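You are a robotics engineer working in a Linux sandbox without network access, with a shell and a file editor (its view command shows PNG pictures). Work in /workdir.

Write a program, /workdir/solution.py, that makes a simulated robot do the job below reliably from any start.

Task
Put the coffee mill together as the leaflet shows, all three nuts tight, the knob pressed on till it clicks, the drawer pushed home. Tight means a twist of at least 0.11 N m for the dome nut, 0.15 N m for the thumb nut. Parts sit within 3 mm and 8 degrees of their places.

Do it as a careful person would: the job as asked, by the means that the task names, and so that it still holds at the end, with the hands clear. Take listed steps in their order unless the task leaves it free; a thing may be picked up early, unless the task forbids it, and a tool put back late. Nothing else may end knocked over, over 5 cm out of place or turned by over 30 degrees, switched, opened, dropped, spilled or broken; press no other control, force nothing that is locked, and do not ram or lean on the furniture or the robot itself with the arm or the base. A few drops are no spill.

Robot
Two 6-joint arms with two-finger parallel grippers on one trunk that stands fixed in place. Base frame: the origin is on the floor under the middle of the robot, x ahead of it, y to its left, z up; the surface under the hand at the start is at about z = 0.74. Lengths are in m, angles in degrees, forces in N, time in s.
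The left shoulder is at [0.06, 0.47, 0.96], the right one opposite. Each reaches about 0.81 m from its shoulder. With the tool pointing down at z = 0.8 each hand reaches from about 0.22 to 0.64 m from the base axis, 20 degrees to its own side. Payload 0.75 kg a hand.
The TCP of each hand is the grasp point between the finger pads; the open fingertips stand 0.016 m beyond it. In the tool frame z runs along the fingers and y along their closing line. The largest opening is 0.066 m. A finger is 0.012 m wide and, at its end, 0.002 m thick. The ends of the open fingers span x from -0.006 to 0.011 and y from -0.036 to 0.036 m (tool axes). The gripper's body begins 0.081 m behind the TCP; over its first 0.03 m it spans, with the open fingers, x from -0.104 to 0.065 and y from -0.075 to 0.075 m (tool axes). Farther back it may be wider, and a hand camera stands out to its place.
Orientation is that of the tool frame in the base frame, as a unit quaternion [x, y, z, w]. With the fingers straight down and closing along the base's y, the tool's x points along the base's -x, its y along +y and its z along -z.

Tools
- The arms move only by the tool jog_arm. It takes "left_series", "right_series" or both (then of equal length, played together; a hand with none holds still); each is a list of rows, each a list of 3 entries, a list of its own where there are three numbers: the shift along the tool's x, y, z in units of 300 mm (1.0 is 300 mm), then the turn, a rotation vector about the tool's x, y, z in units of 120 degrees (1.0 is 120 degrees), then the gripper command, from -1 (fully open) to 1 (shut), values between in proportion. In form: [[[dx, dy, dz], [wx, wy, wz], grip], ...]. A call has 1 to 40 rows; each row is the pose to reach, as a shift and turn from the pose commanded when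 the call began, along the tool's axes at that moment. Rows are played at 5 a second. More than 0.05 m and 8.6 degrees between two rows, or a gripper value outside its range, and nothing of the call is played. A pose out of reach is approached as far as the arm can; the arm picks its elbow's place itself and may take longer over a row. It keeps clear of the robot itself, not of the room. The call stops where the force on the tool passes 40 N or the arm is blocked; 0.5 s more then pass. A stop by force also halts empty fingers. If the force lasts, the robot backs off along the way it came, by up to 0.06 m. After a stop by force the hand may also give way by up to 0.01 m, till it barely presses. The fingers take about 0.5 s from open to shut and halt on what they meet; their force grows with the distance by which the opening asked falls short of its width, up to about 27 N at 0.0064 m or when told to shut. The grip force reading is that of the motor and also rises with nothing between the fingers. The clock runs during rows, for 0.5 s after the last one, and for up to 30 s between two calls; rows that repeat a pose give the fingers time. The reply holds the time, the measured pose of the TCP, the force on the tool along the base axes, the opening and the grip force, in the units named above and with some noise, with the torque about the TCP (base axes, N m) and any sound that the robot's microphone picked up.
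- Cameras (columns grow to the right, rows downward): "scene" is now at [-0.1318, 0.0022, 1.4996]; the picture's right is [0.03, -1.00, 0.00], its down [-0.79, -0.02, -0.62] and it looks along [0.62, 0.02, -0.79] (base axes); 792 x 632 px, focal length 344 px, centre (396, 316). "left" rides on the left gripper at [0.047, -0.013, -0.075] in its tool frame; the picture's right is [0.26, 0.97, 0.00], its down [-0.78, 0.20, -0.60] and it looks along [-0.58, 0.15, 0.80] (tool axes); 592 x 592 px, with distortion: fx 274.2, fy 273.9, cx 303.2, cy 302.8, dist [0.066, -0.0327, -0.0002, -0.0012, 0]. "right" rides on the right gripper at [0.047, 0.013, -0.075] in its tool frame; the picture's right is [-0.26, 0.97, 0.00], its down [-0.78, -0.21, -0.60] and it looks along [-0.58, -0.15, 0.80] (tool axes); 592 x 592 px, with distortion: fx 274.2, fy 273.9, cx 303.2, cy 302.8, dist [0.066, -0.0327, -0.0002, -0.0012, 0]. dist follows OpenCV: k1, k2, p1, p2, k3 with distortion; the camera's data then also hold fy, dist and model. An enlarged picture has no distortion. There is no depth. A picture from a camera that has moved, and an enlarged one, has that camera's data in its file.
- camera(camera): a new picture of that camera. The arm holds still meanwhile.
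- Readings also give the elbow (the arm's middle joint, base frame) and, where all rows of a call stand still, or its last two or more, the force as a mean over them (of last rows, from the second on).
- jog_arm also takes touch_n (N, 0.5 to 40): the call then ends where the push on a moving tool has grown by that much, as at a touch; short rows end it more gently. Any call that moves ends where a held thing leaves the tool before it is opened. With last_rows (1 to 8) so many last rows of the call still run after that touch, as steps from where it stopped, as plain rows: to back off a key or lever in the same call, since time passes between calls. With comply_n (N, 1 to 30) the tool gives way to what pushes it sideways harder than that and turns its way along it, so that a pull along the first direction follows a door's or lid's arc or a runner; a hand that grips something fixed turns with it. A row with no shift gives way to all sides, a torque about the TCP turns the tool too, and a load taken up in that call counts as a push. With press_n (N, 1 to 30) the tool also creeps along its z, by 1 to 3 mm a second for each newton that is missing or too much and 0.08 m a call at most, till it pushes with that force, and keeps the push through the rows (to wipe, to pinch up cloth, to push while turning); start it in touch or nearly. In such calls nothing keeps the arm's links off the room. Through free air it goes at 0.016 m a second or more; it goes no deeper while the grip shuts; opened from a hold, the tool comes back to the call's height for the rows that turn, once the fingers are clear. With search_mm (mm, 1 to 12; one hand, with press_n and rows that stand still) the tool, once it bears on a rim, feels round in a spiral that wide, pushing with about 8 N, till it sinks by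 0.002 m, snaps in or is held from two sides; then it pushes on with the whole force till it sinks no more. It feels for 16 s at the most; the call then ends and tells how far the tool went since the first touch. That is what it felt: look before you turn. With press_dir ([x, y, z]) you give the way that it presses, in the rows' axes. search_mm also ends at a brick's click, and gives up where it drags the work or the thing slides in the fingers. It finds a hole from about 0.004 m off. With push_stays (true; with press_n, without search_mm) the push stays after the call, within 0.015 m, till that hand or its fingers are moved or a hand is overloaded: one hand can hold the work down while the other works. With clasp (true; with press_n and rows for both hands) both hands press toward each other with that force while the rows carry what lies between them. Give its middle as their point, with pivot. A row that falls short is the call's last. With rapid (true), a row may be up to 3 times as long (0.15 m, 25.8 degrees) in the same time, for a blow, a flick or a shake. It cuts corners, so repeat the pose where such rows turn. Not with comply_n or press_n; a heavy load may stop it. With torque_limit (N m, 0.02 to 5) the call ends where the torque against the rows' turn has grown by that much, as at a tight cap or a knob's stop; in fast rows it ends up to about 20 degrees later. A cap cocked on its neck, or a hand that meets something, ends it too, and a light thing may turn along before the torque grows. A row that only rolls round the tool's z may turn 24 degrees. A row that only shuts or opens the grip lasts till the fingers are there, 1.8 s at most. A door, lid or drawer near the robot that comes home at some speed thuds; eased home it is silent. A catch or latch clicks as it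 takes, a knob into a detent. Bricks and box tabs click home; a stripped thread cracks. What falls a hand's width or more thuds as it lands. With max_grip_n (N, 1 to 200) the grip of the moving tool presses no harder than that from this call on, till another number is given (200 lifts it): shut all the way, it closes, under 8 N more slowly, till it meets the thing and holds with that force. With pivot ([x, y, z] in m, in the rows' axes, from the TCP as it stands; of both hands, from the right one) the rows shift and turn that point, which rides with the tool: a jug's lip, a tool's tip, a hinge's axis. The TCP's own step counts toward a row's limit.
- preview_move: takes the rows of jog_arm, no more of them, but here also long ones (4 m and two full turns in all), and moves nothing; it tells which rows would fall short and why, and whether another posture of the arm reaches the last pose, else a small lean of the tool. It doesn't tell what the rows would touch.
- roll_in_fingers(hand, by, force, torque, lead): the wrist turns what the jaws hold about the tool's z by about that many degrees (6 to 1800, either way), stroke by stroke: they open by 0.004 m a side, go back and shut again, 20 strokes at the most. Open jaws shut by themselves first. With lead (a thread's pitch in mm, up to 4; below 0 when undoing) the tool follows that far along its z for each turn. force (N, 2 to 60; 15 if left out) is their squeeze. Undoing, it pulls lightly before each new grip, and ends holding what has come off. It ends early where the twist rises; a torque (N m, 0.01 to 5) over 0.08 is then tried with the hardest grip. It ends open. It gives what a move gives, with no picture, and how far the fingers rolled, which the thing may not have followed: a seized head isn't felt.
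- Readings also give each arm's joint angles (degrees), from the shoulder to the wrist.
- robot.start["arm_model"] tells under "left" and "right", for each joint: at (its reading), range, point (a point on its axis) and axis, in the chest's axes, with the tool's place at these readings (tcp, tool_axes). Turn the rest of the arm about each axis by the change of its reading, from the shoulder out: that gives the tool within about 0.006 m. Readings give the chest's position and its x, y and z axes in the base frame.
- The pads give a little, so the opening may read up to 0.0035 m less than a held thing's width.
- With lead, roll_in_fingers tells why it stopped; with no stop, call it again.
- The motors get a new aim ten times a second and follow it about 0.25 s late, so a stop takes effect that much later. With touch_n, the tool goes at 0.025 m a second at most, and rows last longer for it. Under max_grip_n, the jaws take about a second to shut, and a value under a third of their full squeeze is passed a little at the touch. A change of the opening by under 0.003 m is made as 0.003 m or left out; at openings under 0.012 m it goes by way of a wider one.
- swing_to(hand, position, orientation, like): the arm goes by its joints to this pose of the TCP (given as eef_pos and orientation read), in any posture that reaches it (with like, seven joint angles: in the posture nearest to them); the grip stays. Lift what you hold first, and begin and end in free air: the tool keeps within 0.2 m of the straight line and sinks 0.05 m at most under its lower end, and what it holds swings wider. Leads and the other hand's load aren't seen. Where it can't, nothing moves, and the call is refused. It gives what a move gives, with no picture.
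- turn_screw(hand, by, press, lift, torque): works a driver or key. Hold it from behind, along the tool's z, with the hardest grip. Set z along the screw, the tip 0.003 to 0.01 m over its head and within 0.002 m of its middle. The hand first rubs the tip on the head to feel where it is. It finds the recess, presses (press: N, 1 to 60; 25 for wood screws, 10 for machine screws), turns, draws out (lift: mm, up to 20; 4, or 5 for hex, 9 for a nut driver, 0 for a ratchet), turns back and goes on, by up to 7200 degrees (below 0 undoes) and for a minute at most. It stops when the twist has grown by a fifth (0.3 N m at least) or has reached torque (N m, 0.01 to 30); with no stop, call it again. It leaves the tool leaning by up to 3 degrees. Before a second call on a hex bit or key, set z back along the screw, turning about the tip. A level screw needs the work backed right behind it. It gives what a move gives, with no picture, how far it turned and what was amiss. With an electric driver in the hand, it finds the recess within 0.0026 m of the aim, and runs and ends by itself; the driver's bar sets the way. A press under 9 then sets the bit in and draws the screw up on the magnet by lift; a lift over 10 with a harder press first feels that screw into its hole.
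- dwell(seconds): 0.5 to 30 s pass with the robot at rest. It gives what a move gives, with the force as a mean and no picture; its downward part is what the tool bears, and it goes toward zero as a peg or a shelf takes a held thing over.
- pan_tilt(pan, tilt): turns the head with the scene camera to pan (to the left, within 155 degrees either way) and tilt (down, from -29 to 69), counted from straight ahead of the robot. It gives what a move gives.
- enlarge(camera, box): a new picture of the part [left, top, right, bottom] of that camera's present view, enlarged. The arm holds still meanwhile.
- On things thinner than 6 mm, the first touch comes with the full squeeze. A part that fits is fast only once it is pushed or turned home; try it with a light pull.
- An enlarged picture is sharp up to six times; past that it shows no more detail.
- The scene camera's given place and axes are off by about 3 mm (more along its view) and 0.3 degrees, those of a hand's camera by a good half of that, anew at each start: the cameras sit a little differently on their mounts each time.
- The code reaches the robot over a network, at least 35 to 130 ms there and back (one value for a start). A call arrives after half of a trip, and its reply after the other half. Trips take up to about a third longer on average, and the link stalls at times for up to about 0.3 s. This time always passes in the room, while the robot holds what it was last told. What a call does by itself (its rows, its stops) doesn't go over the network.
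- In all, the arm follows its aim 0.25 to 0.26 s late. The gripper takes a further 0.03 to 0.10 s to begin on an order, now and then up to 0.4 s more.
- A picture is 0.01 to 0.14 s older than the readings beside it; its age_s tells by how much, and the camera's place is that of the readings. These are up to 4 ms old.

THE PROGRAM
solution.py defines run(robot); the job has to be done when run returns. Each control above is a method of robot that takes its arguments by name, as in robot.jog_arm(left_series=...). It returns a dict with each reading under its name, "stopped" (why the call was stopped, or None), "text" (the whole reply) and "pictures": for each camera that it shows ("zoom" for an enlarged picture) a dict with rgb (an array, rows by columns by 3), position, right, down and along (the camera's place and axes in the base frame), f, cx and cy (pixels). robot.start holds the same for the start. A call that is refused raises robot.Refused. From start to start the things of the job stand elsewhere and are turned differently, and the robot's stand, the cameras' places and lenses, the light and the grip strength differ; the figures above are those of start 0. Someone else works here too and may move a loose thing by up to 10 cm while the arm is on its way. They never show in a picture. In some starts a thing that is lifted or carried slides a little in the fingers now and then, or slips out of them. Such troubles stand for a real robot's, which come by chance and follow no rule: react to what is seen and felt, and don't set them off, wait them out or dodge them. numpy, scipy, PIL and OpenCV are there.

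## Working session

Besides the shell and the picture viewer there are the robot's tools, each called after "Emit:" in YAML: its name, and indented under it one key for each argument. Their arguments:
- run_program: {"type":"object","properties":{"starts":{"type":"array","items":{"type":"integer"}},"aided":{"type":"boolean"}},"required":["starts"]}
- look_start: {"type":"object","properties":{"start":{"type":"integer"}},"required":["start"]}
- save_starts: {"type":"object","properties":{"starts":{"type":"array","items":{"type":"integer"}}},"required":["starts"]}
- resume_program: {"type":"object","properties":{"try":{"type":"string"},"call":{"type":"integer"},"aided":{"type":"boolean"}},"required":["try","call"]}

Start 0 reads:
t: 0.0
left_eef_pos: [0.3329, 0.1198, 0.986]
left_orientation: [0.0, 1.0, 0.005, -0.003]
left_wrist_force: [-0.4, 0.0, 0.1]
left_torque: [0.0, 0.01, 0.0]
left_finger_gap: 0.0659
left_finger_force: 0.0
left_joint angles: [52.1, 18.0, 0.0, 79.9, -0.1, 82.8, 52.0]
left_elbow: [0.152, 0.3521, 1.2271]
right_eef_pos: [0.3084, -0.1743, 1.0939]
right_orientation: [-0.001, 1.0, -0.004, -0.003]
right_wrist_force: [-0.8, 0.0, 0.1]
right_torque: [-0.02, 0.0, -0.01]
right_finger_gap: 0.0659
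right_finger_force: 0.0
right_joint angles: [50.0, 6.2, 0.0, 75.9, 0.0, 98.6, 49.9]
right_elbow: [0.119, -0.4, 1.252]
chest position: [-0.0, -0.0, 0.9599]
chest axes: [[1.0, 0.0, 0.0], [0.0, 1.0, 0.0], [0.0, 0.0, 1.0]]
head pan, tilt: [1.7, 51.9]
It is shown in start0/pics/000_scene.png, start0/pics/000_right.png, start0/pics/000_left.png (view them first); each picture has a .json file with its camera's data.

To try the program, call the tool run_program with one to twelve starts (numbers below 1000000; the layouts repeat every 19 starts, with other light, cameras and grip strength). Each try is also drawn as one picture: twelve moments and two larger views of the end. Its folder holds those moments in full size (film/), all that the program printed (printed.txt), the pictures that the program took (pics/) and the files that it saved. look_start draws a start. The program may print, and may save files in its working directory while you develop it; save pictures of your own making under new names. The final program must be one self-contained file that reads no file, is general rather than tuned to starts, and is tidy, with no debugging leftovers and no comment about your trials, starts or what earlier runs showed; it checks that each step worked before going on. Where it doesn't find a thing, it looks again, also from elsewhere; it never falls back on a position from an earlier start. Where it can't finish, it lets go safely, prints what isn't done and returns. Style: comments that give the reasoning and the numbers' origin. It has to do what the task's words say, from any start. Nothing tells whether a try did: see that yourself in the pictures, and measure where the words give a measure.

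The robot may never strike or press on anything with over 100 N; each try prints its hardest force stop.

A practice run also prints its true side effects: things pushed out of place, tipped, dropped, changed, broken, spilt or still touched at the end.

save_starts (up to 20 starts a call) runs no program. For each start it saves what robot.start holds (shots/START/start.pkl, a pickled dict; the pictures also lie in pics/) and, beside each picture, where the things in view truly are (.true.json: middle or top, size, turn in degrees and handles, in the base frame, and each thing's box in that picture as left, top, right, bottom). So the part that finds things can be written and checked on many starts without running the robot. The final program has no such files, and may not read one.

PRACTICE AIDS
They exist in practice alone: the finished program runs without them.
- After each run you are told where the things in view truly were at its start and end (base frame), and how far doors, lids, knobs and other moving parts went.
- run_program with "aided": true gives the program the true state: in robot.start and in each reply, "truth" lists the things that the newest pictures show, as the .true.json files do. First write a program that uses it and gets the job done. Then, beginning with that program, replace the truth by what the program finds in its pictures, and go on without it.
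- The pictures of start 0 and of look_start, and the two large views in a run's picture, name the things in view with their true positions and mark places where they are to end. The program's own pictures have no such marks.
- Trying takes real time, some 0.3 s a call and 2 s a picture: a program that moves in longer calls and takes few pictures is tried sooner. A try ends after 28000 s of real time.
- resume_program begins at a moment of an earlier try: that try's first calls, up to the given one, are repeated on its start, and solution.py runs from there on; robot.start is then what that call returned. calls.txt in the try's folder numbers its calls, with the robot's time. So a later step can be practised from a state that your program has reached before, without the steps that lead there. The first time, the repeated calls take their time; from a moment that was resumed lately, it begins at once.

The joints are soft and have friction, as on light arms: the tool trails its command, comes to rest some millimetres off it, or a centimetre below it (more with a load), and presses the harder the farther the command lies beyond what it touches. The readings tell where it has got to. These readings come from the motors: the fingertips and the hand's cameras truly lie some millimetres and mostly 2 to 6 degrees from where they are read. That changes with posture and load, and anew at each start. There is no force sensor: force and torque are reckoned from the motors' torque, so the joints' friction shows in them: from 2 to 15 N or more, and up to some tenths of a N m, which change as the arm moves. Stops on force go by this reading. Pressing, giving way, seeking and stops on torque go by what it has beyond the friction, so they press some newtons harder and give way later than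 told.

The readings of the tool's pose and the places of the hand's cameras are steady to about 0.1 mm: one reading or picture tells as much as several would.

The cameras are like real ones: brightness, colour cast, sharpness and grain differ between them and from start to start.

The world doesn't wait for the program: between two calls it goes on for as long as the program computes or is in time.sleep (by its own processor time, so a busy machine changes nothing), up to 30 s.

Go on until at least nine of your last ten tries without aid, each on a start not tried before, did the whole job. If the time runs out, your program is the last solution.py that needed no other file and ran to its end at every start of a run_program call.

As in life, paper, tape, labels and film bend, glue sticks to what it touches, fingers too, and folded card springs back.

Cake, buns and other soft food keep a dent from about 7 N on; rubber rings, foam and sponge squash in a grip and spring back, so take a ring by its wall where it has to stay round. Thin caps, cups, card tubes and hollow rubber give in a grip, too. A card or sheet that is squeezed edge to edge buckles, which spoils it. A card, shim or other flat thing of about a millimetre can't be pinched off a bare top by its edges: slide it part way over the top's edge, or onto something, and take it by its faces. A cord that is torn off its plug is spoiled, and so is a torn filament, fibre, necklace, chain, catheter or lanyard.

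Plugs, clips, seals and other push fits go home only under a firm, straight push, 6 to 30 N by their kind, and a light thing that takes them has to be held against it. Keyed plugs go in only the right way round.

```bash
cd /workdir && ls -laR . | head -50 && cat start0/pics/*.json && nproc && free -g && python3 -c "import numpy, scipy, cv2, PIL; print(numpy.__version__, scipy.__version__, cv2.__version__, PIL.__version__)"; python3 --version; pip list 2>/dev/null | head -50
```

```text
.:
total 16
drwxr-xr-x  4 agent agent 4096 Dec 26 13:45 .
drwxr-xr-x 22 root  root  4096 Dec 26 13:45 ..
drwxr-xr-x  2 agent agent 4096 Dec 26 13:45 pics
drwxr-xr-x  3 agent agent 4096 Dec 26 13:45 start0

./pics:
total 8
drwxr-xr-x 2 agent agent 4096 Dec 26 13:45 .
drwxr-xr-x 4 agent agent 4096 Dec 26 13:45 ..

./start0:
total 12
drwxr-xr-x 3 agent agent 4096 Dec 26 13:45 .
drwxr-xr-x 4 agent agent 4096 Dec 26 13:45 ..
drwxr-xr-x 2 agent agent 4096 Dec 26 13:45 pics

./start0/pics:
total 1672
drwxr-xr-x 2 agent agent   4096 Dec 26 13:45 .
drwxr-xr-x 3 agent agent   4096 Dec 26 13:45 ..
-rw-r--r-- 1 agent agent    276 Jan  1  1970 000_left.json
-rw-r--r-- 1 agent agent 535867 Jan  1  1970 000_left.png
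-rw-r--r-- 1 agent agent    278 Jan  1  1970 000_right.json
-rw-r--r-- 1 agent agent 408641 Jan  1  1970 000_right.png
-rw-r--r-- 1 agent agent    199 Jan  1  1970 000_scene.json
-rw-r--r-- 1 agent agent 743219 Jan  1  1970 000_scene.png
{"position": [0.287, 0.1064, 1.0617], "right": [-0.2572, 0.9663, 0.0114], "down": [0.7791, 0.2004, 0.5939], "along": [0.5716, 0.1616, -0.8044], "f": 274.2, "cx": 303.2, "cy": 302.8, "fy": 273.9, "dist": [0.066, -0.0327, -0.0002, -0.0012, 0], "model": "radial", "age_s": 0.073}{"position": [0.2629, -0.1612, 1.1695], "right": [0.253, 0.9674, -0.0111], "down": [0.7803, -0.1972, 0.5935], "along": [0.572, -0.1589, -0.8048], "f": 274.2, "cx": 303.2, "cy": 302.8, "fy": 273.9, "dist": [0.066, -0.0327, -0.0002, -0.0012, 0], "model": "radial", "age_s": 0.073}{"position": [-0.1318, 0.0022, 1.4996], "right": [0.0295, -0.9996, 0.0], "down": [-0.7868, -0.0232, -0.6168], "along": [0.6165, 0.0182, -0.7871], "f": 343.6, "cx": 396.0, "cy": 316.0, "age_s": 0.062}2
               total        used        free      shared  buff/cache   available
Mem:               3           0           3           0           0           3
Swap:              0           0           0
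2.3.5 1.16.1 4.12.0 12.3.0
Python 3.13.15
```

View /workdir/start0/pics/000_scene.png

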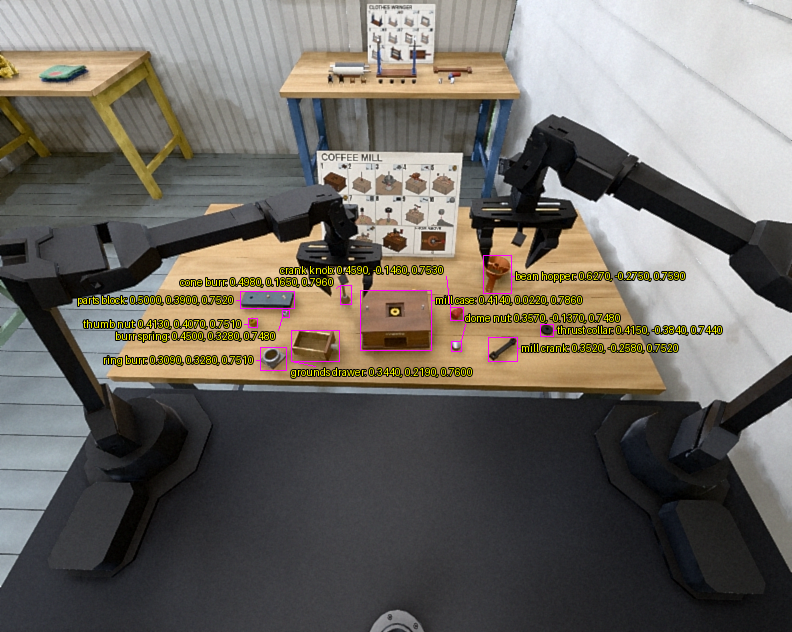

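View /workdir/start0/pics/000_right.png

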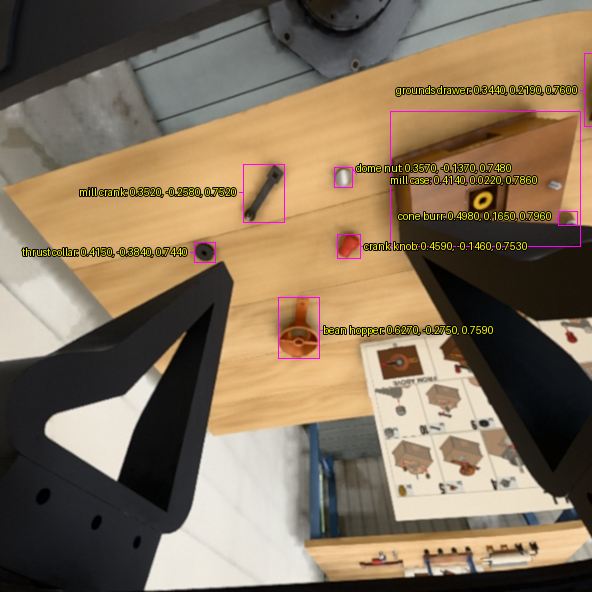

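View /workdir/start0/pics/000_left.png

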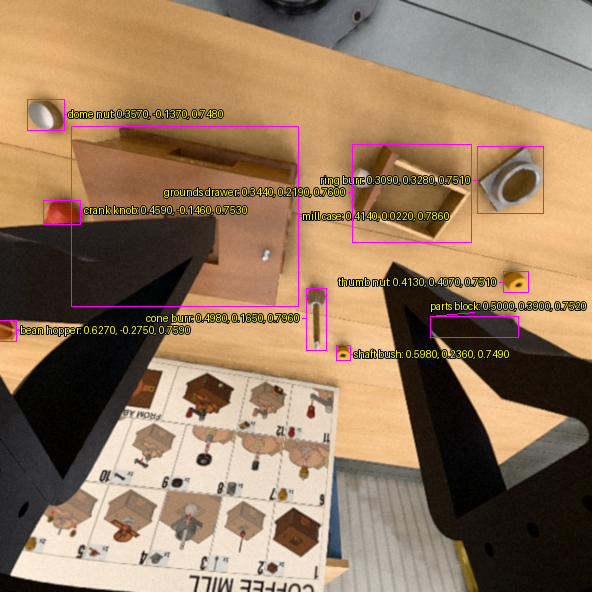

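Emit:
save_starts:
  starts: [0,1,2,3,4,5,6,7,8,9,10,11,12,13,14,15,16,17,18]

```text
shots/0: start.pkl, pics/000_scene.true.json, pics/000_right.true.json, pics/000_left.true.json
shots/1: start.pkl, pics/000_scene.true.json, pics/000_right.true.json, pics/000_left.true.json
shots/2: start.pkl, pics/000_scene.true.json, pics/000_right.true.json, pics/000_left.true.json
shots/3: start.pkl, pics/000_scene.true.json, pics/000_right.true.json, pics/000_left.true.json
shots/4: start.pkl, pics/000_scene.true.json, pics/000_right.true.json, pics/000_left.true.json
shots/5: start.pkl, pics/000_scene.true.json, pics/000_right.true.json, pics/000_left.true.json
shots/6: start.pkl, pics/000_scene.true.json, pics/000_right.true.json, pics/000_left.true.json
shots/7: start.pkl, pics/000_scene.true.json, pics/000_right.true.json, pics/000_left.true.json
shots/8: start.pkl, pics/000_scene.true.json, pics/000_right.true.json, pics/000_left.true.json
shots/9: start.pkl, pics/000_scene.true.json, pics/000_right.true.json, pics/000_left.true.json
shots/10: start.pkl, pics/000_scene.true.json, pics/000_right.true.json, pics/000_left.true.json
shots/11: start.pkl, pics/000_scene.true.json, pics/000_right.true.json, pics/000_left.true.json
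shots/12: start.pkl, pics/000_scene.true.json, pics/000_right.true.json, pics/000_left.true.json
shots/13: start.pkl, pics/000_scene.true.json, pics/000_right.true.json, pics/000_left.true.json
shots/14: start.pkl, pics/000_scene.true.json, pics/000_right.true.json, pics/000_left.true.json
shots/15: start.pkl, pics/000_scene.true.json, pics/000_right.true.json, pics/000_left.true.json
shots/16: start.pkl, pics/000_scene.true.json, pics/000_right.true.json, pics/000_left.true.json
shots/17: start.pkl, pics/000_scene.true.json, pics/000_right.true.json, pics/000_left.true.json
shots/18: start.pkl, pics/000_scene.true.json, pics/000_right.true.json, pics/000_left.true.json
```

```bash
cd /workdir && cat > solution.py <<'EOF'
import numpy as np, pickle
from PIL import Image
def run(robot):
    s = robot.start
    for k,v in s.items():
        if k!='pictures': print(k, ':', v)
    print([m for m in dir(robot) if not m.startswith('_')])
    # move left arm out of the way
    r = robot.jog_arm(left_series=[[[0.1*i/3/1.0*0.5,0.1*i/0.3/4*0.5,-0.02*i/0.3],[0,0,0],-1] for i in range(1,9)])
    print(r['text'])
    print(r.keys(), r['pictures'].keys())
    r = robot.camera(camera='scene')
    print(r['text'])
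    r = robot.enlarge(camera='scene', box=[310,145,470,265])
    print(r['text'], {k:v for k,v in r['pictures']['zoom'].items() if k!='rgb'}, r['pictures']['zoom']['rgb'].shape)
    r = robot.enlarge(camera='scene', box=[230,260,362,380])
    r = robot.enlarge(camera='scene', box=[340,260,472,380])
    r = robot.enlarge(camera='scene', box=[440,250,572,370])
EOF
```

```text
(no output)
```

Emit:
run_program:
  starts: [0]
  aided: true

```text
start 0: the program ran to its end; ended at 3 s after 6 calls; force stops 0; side effects: none; picture: runs/002_start0/film.png
truly, at the start (base frame, m): mill case middle [0.414, 0.022, 0.786], turned -87.0 degrees; cone burr middle [0.498, 0.165, 0.796], turned 35.0 degrees; ring burr middle [0.309, 0.328, 0.751], turned 58.0 degrees; bean hopper middle [0.627, -0.275, 0.759], turned -20.0 degrees; shaft bush middle [0.598, 0.236, 0.749], turned 125.0 degrees; burr spring middle [0.45, 0.328, 0.748], turned -17.0 degrees; thrust collar middle [0.415, -0.384, 0.744], turned -62.0 degrees; mill crank middle [0.352, -0.258, 0.752], turned -51.0 degrees; grounds drawer middle [0.344, 0.219, 0.76], turned -8.0 degrees; thumb nut middle [0.413, 0.407, 0.751], turned 20.0 degrees; dome nut middle [0.357, -0.137, 0.748], turned 158.0 degrees; crank knob middle [0.459, -0.146, 0.753], turned -41.0 degrees; parts block middle [0.5, 0.39, 0.752], turned -90.0 degrees
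truly, at the end (base frame, m): mill case middle [0.414, 0.022, 0.786], turned -87.0 degrees; cone burr middle [0.498, 0.165, 0.796], turned 35.0 degrees; ring burr middle [0.309, 0.328, 0.751], turned 58.0 degrees; bean hopper middle [0.627, -0.275, 0.759], turned -20.0 degrees; shaft bush middle [0.598, 0.236, 0.749], turned 125.0 degrees; burr spring middle [0.45, 0.328, 0.748], turned -17.0 degrees; thrust collar middle [0.415, -0.384, 0.744], turned -62.0 degrees; mill crank middle [0.352, -0.258, 0.752], turned -51.0 degrees; grounds drawer middle [0.344, 0.219, 0.76], turned -8.0 degrees; thumb nut middle [0.413, 0.407, 0.751], turned 20.0 degrees; dome nut middle [0.357, -0.137, 0.748], turned 158.0 degrees; crank knob middle [0.459, -0.146, 0.753], turned -41.0 degrees
[False, False, False, False, False, False, False], 'tcp': [0.3329, 0.1199, 0.026], 'tool_axes': [[-1.0, 0.0004, 0.0059], [0.0005, 0.9999, 0.0109], [-0.0059, 0.0109, -0.9999]]}, 'right': {'at': [49.96, 6.17, 0.0, 75.87, -0.01, 98.62, 49.85], 'range': [[-175.0, 175.0], [-104.0, 70.0], [0.0, 0.0], [2.0, 178.0], [-175.0, 175.0], [-105.0, 126.0], [-175.0, 175.0]], 'point': [[0.06, -0.47, -0.0481], [0.06, -0.47, 0.0], [0.06, -0.47, 0.0], [0.1188, -0.4, 0.2919], [0.2463, -0.2484, 0.3195], [0.31, -0.1725, 0.3334], [0.3092, -0.1735, 0.2287]], 'axis': [[0.0, 0.0, 1.0], [-0.7656, 0.6433, 0.0], [0.0, 0.0, 0.0], [-0.7656, 0.6433, 0.0], [0.6372, 0.7582, 0.1384], [-0.7656, 0.6434, -0.0002], [-0.0073, -0.009, -0.9999]], 'slides': [False, False, False, False, False, False, False], 'tcp': [0.3086, -0.1743, 0.1337], 'tool_axes': [[-1.0, -0.001, 0.0065], [-0.001, 1.0, -0.009], [-0.0065, -0.009, -0.9999]]}}
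['Refused', 'start']
t: 2.2
left_eef_pos: [0.2968, 0.2166, 1.1375]
left_orientation: [-0.001, 1.0, 0.014, -0.013]
left_wrist_force: [-1.2, -0.2, -8.8]
left_torque: [-0.17, -0.26, 0.07]
left_finger_gap: 0.0659
left_finger_force: 0.1
left_joint angles: [46.9, 1.0, 0.0, 73.9, 0.0, 107.3, 46.9]
left_elbow: [0.1042, 0.4231, 1.2589]
right_eef_pos: [0.3085, -0.1744, 1.0939]
right_orientation: [0.0, 1.0, -0.003, -0.004]
right_wrist_force: [-0.9, -1.3, -1.0]
right_torque: [0.03, -0.11, -0.05]
right_finger_gap: 0.0659
right_finger_force: 0.1
right_joint angles: [49.8, 6.2, 0.0, 75.9, 0.2, 98.6, 49.8]
right_elbow: [0.119, -0.4, 1.252]
left joints allow a turn about the tool's z of: [220.0, -120.0]
chest position: [-0.0, -0.0, 0.9599]
chest axes: [[1.0, 0.0, 0.0], [0.0, 1.0, 0.0], [0.0, 0.0, 1.0]]
head pan, tilt: [1.7, 51.9]
dict_keys(['stopped', 'text', 't', 'left_eef_pos', 'left_orientation', 'left_wrist_force', 'left_torque', 'left_finger_gap', 'left_finger_force', 'left_joint angles', 'left_elbow', 'right_eef_pos', 'right_orientation', 'right_wrist_force', 'right_torque', 'right_finger_gap', 'right_finger_force', 'right_joint angles', 'right_elbow', "left joints allow a turn about the tool's z of", 'chest position', 'chest axes', 'head pan, tilt', 'truth', 'pictures']) dict_keys([])
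taken
4.95 times; it has an f, cx and cy of its own {'position': array([-0.1318,  0.0022,  1.4996]), 'right': array([ 0.0295, -0.9996,  0.    ]), 'down': array([-0.7868, -0.0232, -0.6168]), 'along': array([ 0.6165,  0.0182, -0.7871]), 'f': 1700.7, 'cx': 425.7, 'cy': 865.5, 'age_s': 0.065} (632, 792, 3)
```

```bash
cd /workdir && ls -R runs | head -40; head -c 9000 runs/002_start0/printed.txt; cat runs/002_start0/calls.txt; cat shots/0/pics/000_scene.true.json
```

```text
runs:
002_start0

runs/002_start0:
calls.txt
film
film.png
pics
printed.txt
solution.py

runs/002_start0/film:
00_0s.png
01_0s.png
02_0s.png
03_2s.png
04_2s.png
05_2s.png
06_2s.png
07_2s.png
08_2s.png
09_3s.png
10_3s.png
11_3s.png

runs/002_start0/pics:
000_left.json
000_left.png
000_right.json
000_right.png
000_scene.json
000_scene.png
002_scene.json
002_scene.png
003_zoom.json
003_zoom.png
004_zoom.json
004_zoom.png
005_zoom.json
005_zoom.png
stopped : None
text : t: 0.0
left_eef_pos: [0.3329, 0.1198, 0.986]
left_orientation: [0.0, 1.0, 0.005, -0.003]
left_wrist_force: [-0.4, 0.0, 0.1]
left_torque: [0.0, 0.01, 0.0]
left_finger_gap: 0.0659
left_finger_force: 0.0
left_joint angles: [52.1, 18.0, 0.0, 79.9, -0.1, 82.8, 52.0]
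left_elbow: [0.152, 0.3521, 1.2271]
right_eef_pos: [0.3084, -0.1743, 1.0939]
right_orientation: [-0.001, 1.0, -0.004, -0.003]
right_wrist_force: [-0.8, 0.0, 0.1]
right_torque: [-0.02, 0.0, -0.01]
right_finger_gap: 0.0659
right_finger_force: 0.0
right_joint angles: [50.0, 6.2, 0.0, 75.9, 0.0, 98.6, 49.9]
right_elbow: [0.119, -0.4, 1.252]
chest position: [-0.0, -0.0, 0.9599]
chest axes: [[1.0, 0.0, 0.0], [0.0, 1.0, 0.0], [0.0, 0.0, 1.0]]
head pan, tilt: [1.7, 51.9]
t : 0.0
left_eef_pos : [0.3329, 0.1198, 0.986]
left_orientation : [0.0, 1.0, 0.005, -0.003]
left_wrist_force : [-0.4, 0.0, 0.1]
left_torque : [0.0, 0.01, 0.0]
left_finger_gap : 0.0659
left_finger_force : 0.0
left_joint angles : [52.1, 18.0, 0.0, 79.9, -0.1, 82.8, 52.0]
left_elbow : [0.152, 0.3521, 1.2271]
right_eef_pos : [0.3084, -0.1743, 1.0939]
right_orientation : [-0.001, 1.0, -0.004, -0.003]
right_wrist_force : [-0.8, 0.0, 0.1]
right_torque : [-0.02, 0.0, -0.01]
right_finger_gap : 0.0659
right_finger_force : 0.0
right_joint angles : [50.0, 6.2, 0.0, 75.9, 0.0, 98.6, 49.9]
right_elbow : [0.119, -0.4, 1.252]
chest position : [-0.0, -0.0, 0.9599]
chest axes : [[1.0, 0.0, 0.0], [0.0, 1.0, 0.0], [0.0, 0.0, 1.0]]
head pan, tilt : [1.7, 51.9]
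truth : [{'name': 'mill case', 'centre': [0.414, 0.022, 0.786], 'size': [0.176, 0.136, 0.093], 'yaw': -87.0, 'tilt': 0, 'foot_top_z': [0.74, 0.833]}, {'name': 'cone burr', 'centre': [0.498, 0.165, 0.796], 'size': [0.028, 0.028, 0.112], 'yaw': 35.0, 'tilt': 0, 'foot_top_z': [0.74, 0.852]}, {'name': 'ring burr', 'centre': [0.309, 0.328, 0.751], 'size': [0.046, 0.046, 0.022], 'yaw': 58.0, 'tilt': 0, 'foot_top_z': [0.74, 0.762]}, {'name': 'bean hopper', 'centre': [0.627, -0.275, 0.759], 'size': [0.162, 0.082, 0.038], 'yaw': -20.0, 'tilt': 0, 'foot_top_z': [0.74, 0.778]}, {'name': 'shaft bush', 'centre': [0.598, 0.236, 0.749], 'size': [0.022, 0.022, 0.018], 'yaw': 125.0, 'tilt': 0, 'foot_top_z': [0.74, 0.758]}, {'name': 'burr spring', 'centre': [0.45, 0.328, 0.748], 'size': [0.015, 0.015, 0.016], 'yaw': -17.0, 'tilt': 0, 'foot_top_z': [0.74, 0.756]}, {'name': 'thrust collar', 'centre': [0.415, -0.384, 0.744], 'size': [0.032, 0.032, 0.009], 'yaw': -62.0, 'tilt': 0, 'foot_top_z': [0.74, 0.749]}, {'name': 'mill crank', 'centre': [0.352, -0.258, 0.752], 'size': [0.09, 0.018, 0.025], 'yaw': -51.0, 'tilt': 0, 'foot_top_z': [0.74, 0.765]}, {'name': 'grounds drawer', 'centre': [0.344, 0.219, 0.76], 'size': [0.066, 0.112, 0.04], 'yaw': -8.0, 'tilt': 0, 'foot_top_z': [0.74, 0.78]}, {'name': 'thumb nut', 'centre': [0.413, 0.407, 0.751], 'size': [0.021, 0.021, 0.022], 'yaw': 20.0, 'tilt': 0, 'foot_top_z': [0.74, 0.762]}, {'name': 'dome nut', 'centre': [0.357, -0.137, 0.748], 'size': [0.024, 0.024, 0.016], 'yaw': 158.0, 'tilt': 0, 'foot_top_z': [0.74, 0.756]}, {'name': 'crank knob', 'centre': [0.459, -0.146, 0.753], 'size': [0.028, 0.028, 0.034], 'yaw': -41.0, 'tilt': 81, 'foot_top_z': [0.737, 0.77]}, {'name': 'parts block', 'centre': [0.5, 0.39, 0.752], 'size': [0.14, 0.048, 0.024], 'yaw':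 -90.0, 'tilt': 0, 'foot_top_z': [0.74, 0.764]}]
arm_model : {'left': {'at': [52.11, 17.97, 0.0, 79.94, -0.08, 82.82, 52.05], 'range': [[-175.0, 175.0], [-104.0, 70.0], [0.0, 0.0], [2.0, 178.0], [-175.0, 175.0], [-105.0, 126.0], [-175.0, 175.0]], 'point': [[0.06, 0.47, -0.048], [0.06, 0.47, 0.0], [0.06, 0.47, 0.0], [0.1516, 0.3522, 0.267], [0.2733, 0.1959, 0.2395], [0.3341, 0.1177, 0.2257], [0.3334, 0.1189, 0.121]], 'axis': [[0.0, 0.0, -1.0], [0.7892, 0.6142, 0.0], [0.0, 0.0, 0.0], [0.7892, 0.6142, 0.0], [-0.6083, 0.7817, 0.1376], [0.7893, 0.614, 0.0014], [0.0067, -0.0109, 0.9999]], 'slides': [False, False, False, False, False, False, False], 'tcp': [0.3329, 0.1199, 0.026], 'tool_axes': [[-1.0, 0.0004, 0.0059], [0.0005, 0.9999, 0.0109], [-0.0059, 0.0109, -0.9999]]}, 'right': {'at': [49.96, 6.17, 0.0, 75.87, -0.01, 98.62, 49.85], 'range': [[-175.0, 175.0], [-104.0, 70.0], [0.0, 0.0], [2.0, 178.0], [-175.0, 175.0], [-105.0, 126.0], [-175.0, 175.0]], 'point': [[0.06, -0.47, -0.0481], [0.06, -0.47, 0.0], [0.06, -0.47, 0.0], [0.1188, -0.4, 0.2919], [0.2463, -0.2484, 0.3195], [0.31, -0.1725, 0.3334], [0.3092, -0.1735, 0.2287]], 'axis': [[0.0, 0.0, 1.0], [-0.7656, 0.6433, 0.0], [0.0, 0.0, 0.0], [-0.7656, 0.6433, 0.0], [0.6372, 0.7582, 0.1384], [-0.7656, 0.6434, -0.0002], [-0.0073, -0.009, -0.9999]], 'slides': [False, False, False, False, False, False, False], 'tcp': [0.3086, -0.1743, 0.1337], 'tool_axes': [[-1.0, -0.001, 0.0065], [-0.001, 1.0, -0.009], [-0.0065, -0.009, -0.9999]]}}
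['Refused', 'start']
t: 2.2
left_eef_pos: [0.2968, 0.2166, 1.1375]
left_orientation: [-0.001, 1.0, 0.014, -0.013]
left_wrist_force: [-1.2, -0.2, -8.8]
left_torque: [-0.17, -0.26, 0.07]
left_finger_gap: 0.0659
left_finger_force: 0.1
left_joint angles: [46.9, 1.0, 0.0, 73.9, 0.0, 107.3, 46.9]
left_elbow: [0.1042, 0.4231, 1.2589]
right_eef_pos: [0.3085, -0.1744, 1.0939]
right_orientation: [0.0, 1.0, -0.003, -0.004]
right_wrist_force: [-0.9, -1.3, -1.0]
right_torque: [0.03, -0.11, -0.05]
right_finger_gap: 0.0659
right_finger_force: 0.1
right_joint angles: [49.8, 6.2, 0.0, 75.9, 0.2, 98.6, 49.8]
right_elbow: [0.119, -0.4, 1.252]
left joints allow a turn about the tool's z of: [220.0, -120.0]
chest position: [-0.0, -0.0, 0.9599]
chest axes: [[1.0, 0.0, 0.0], [0.0, 1.0, 0.0], [0.0, 0.0, 1.0]]
head pan, tilt: [1.7, 51.9]
dict_keys(['stopped', 'text', 't', 'left_eef_pos', 'left_orientation', 'left_wrist_force', 'left_torque', 'left_finger_gap', 'left_finger_force', 'left_joint angles', 'left_elbow', 'right_eef_pos', 'right_orientation', 'right_wrist_force', 'right_torque', 'right_finger_gap', 'right_finger_force', 'right_joint angles', 'right_elbow', "left joints allow a turn about the tool's z of", 'chest position', 'chest axes', 'head pan, tilt', 'truth', 'pictures']) dict_keys([])
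taken
4.95 times; it has an f, cx and cy of its own {'position': array([-0.1318,  0.0022,  1.4996]), 'right': array([ 0.0295, -0.9996,  0.    ]), 'down': array([-0.7868, -0.0232, -0.6168]), 'along': array([ 0.6165,  0.0182, -0.7871]), 'f': 1700.7, 'cx': 425.7, 'cy': 865.5, 'age_s': 0.065} (632, 792, 3)
1 2.2 s jog_arm
2 2.3 s camera
3 2.4 s enlarge
4 2.5 s enlarge
5 2.6 s enlarge
6 2.7 s enlarge
{"time_s": 0.0, "things": [{"name": "mill case", "centre": [0.414, 0.022, 0.786], "size": [0.176, 0.136, 0.093], "yaw": -87.0, "tilt": 0, "foot_top_z": [0.74, 0.833], "box": [360, 290, 431, 350]}, {"name": "cone burr", "centre": [0.498, 0.165, 0.796], "size": [0.028, 0.028, 0.112], "yaw": 35.0, "tilt": 0, "foot_top_z": [0.74, 0.852], "box": [340, 285, 351, 304]}, {"name": "ring burr", "centre": [0.309, 0.328, 0.751], "size": [0.046, 0.046, 0.022], "yaw": 58.0, "tilt": 0, "foot_top_z": [0.74, 0.762], "box": [260, 347, 286, 370]}, {"name": "bean hopper", "centre": [0.627, -0.275, 0.759], "size": [0.162, 0.082, 0.038], "yaw": -20.0, "tilt": 0, "foot_top_z": [0.74, 0.778], "box": [483, 255, 511, 293]}, {"name": "shaft bush", "centre": [0.598, 0.236, 0.749], "size": [0.022, 0.022, 0.018], "yaw": 125.0, "tilt": 0, "foot_top_z": [0.74, 0.758]}, {"name": "burr spring", "centre": [0.45, 0.328, 0.748], "size": [0.015, 0.015, 0.016], "yaw": -17.0, "tilt": 0, "foot_top_z": [0.74, 0.756], "box": [282, 310, 289, 317]}, {"name": "thrust collar", "centre": [0.415, -0.384, 0.744], "size": [0.032, 0.032, 0.009], "yaw": -62.0, "tilt": 0, "foot_top_z": [0.74, 0.749], "box": [540, 324, 553, 336]}, {"name": "mill crank", "centre": [0.352, -0.258, 0.752], "size": [0.09, 0.018, 0.025], "yaw": -51.0, "tilt": 0, "foot_top_z": [0.74, 0.765], "box": [488, 337, 517, 361]}, {"name": "grounds drawer", "centre":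 [0.344, 0.219, 0.76], "size": [0.066, 0.112, 0.04], "yaw": -8.0, "tilt": 0, "foot_top_z": [0.74, 0.78], "box": [291, 330, 339, 361]}, {"name": "thumb nut", "centre": [0.413, 0.407, 0.751], "size": [0.021, 0.021, 0.022], "yaw": 20.0, "tilt": 0, "foot_top_z": [0.74, 0.762], "box": [248, 318, 257, 327]}, {"name": "dome nut", "centre": [0.357, -0.137, 0.748], "size": [0.024, 0.024, 0.016], "yaw": 158.0, "tilt": 0, "foot_top_z": [0.74, 0.756], "box": [451, 341, 461, 351]}, {"name": "crank knob", "centre": [0.459, -0.146, 0.753], "size": [0.028, 0.028, 0.034], "yaw": -41.0, "tilt": 81, "foot_top_z": [0.737, 0.77], "box": [450, 307, 463, 320]}, {"name": "parts block", "centre": [0.5, 0.39, 0.752], "size": [0.14, 0.048, 0.024], "yaw": -90.0, "tilt": 0, "foot_top_z": [0.74, 0.764], "box": [240, 291, 294, 308]}]}
```

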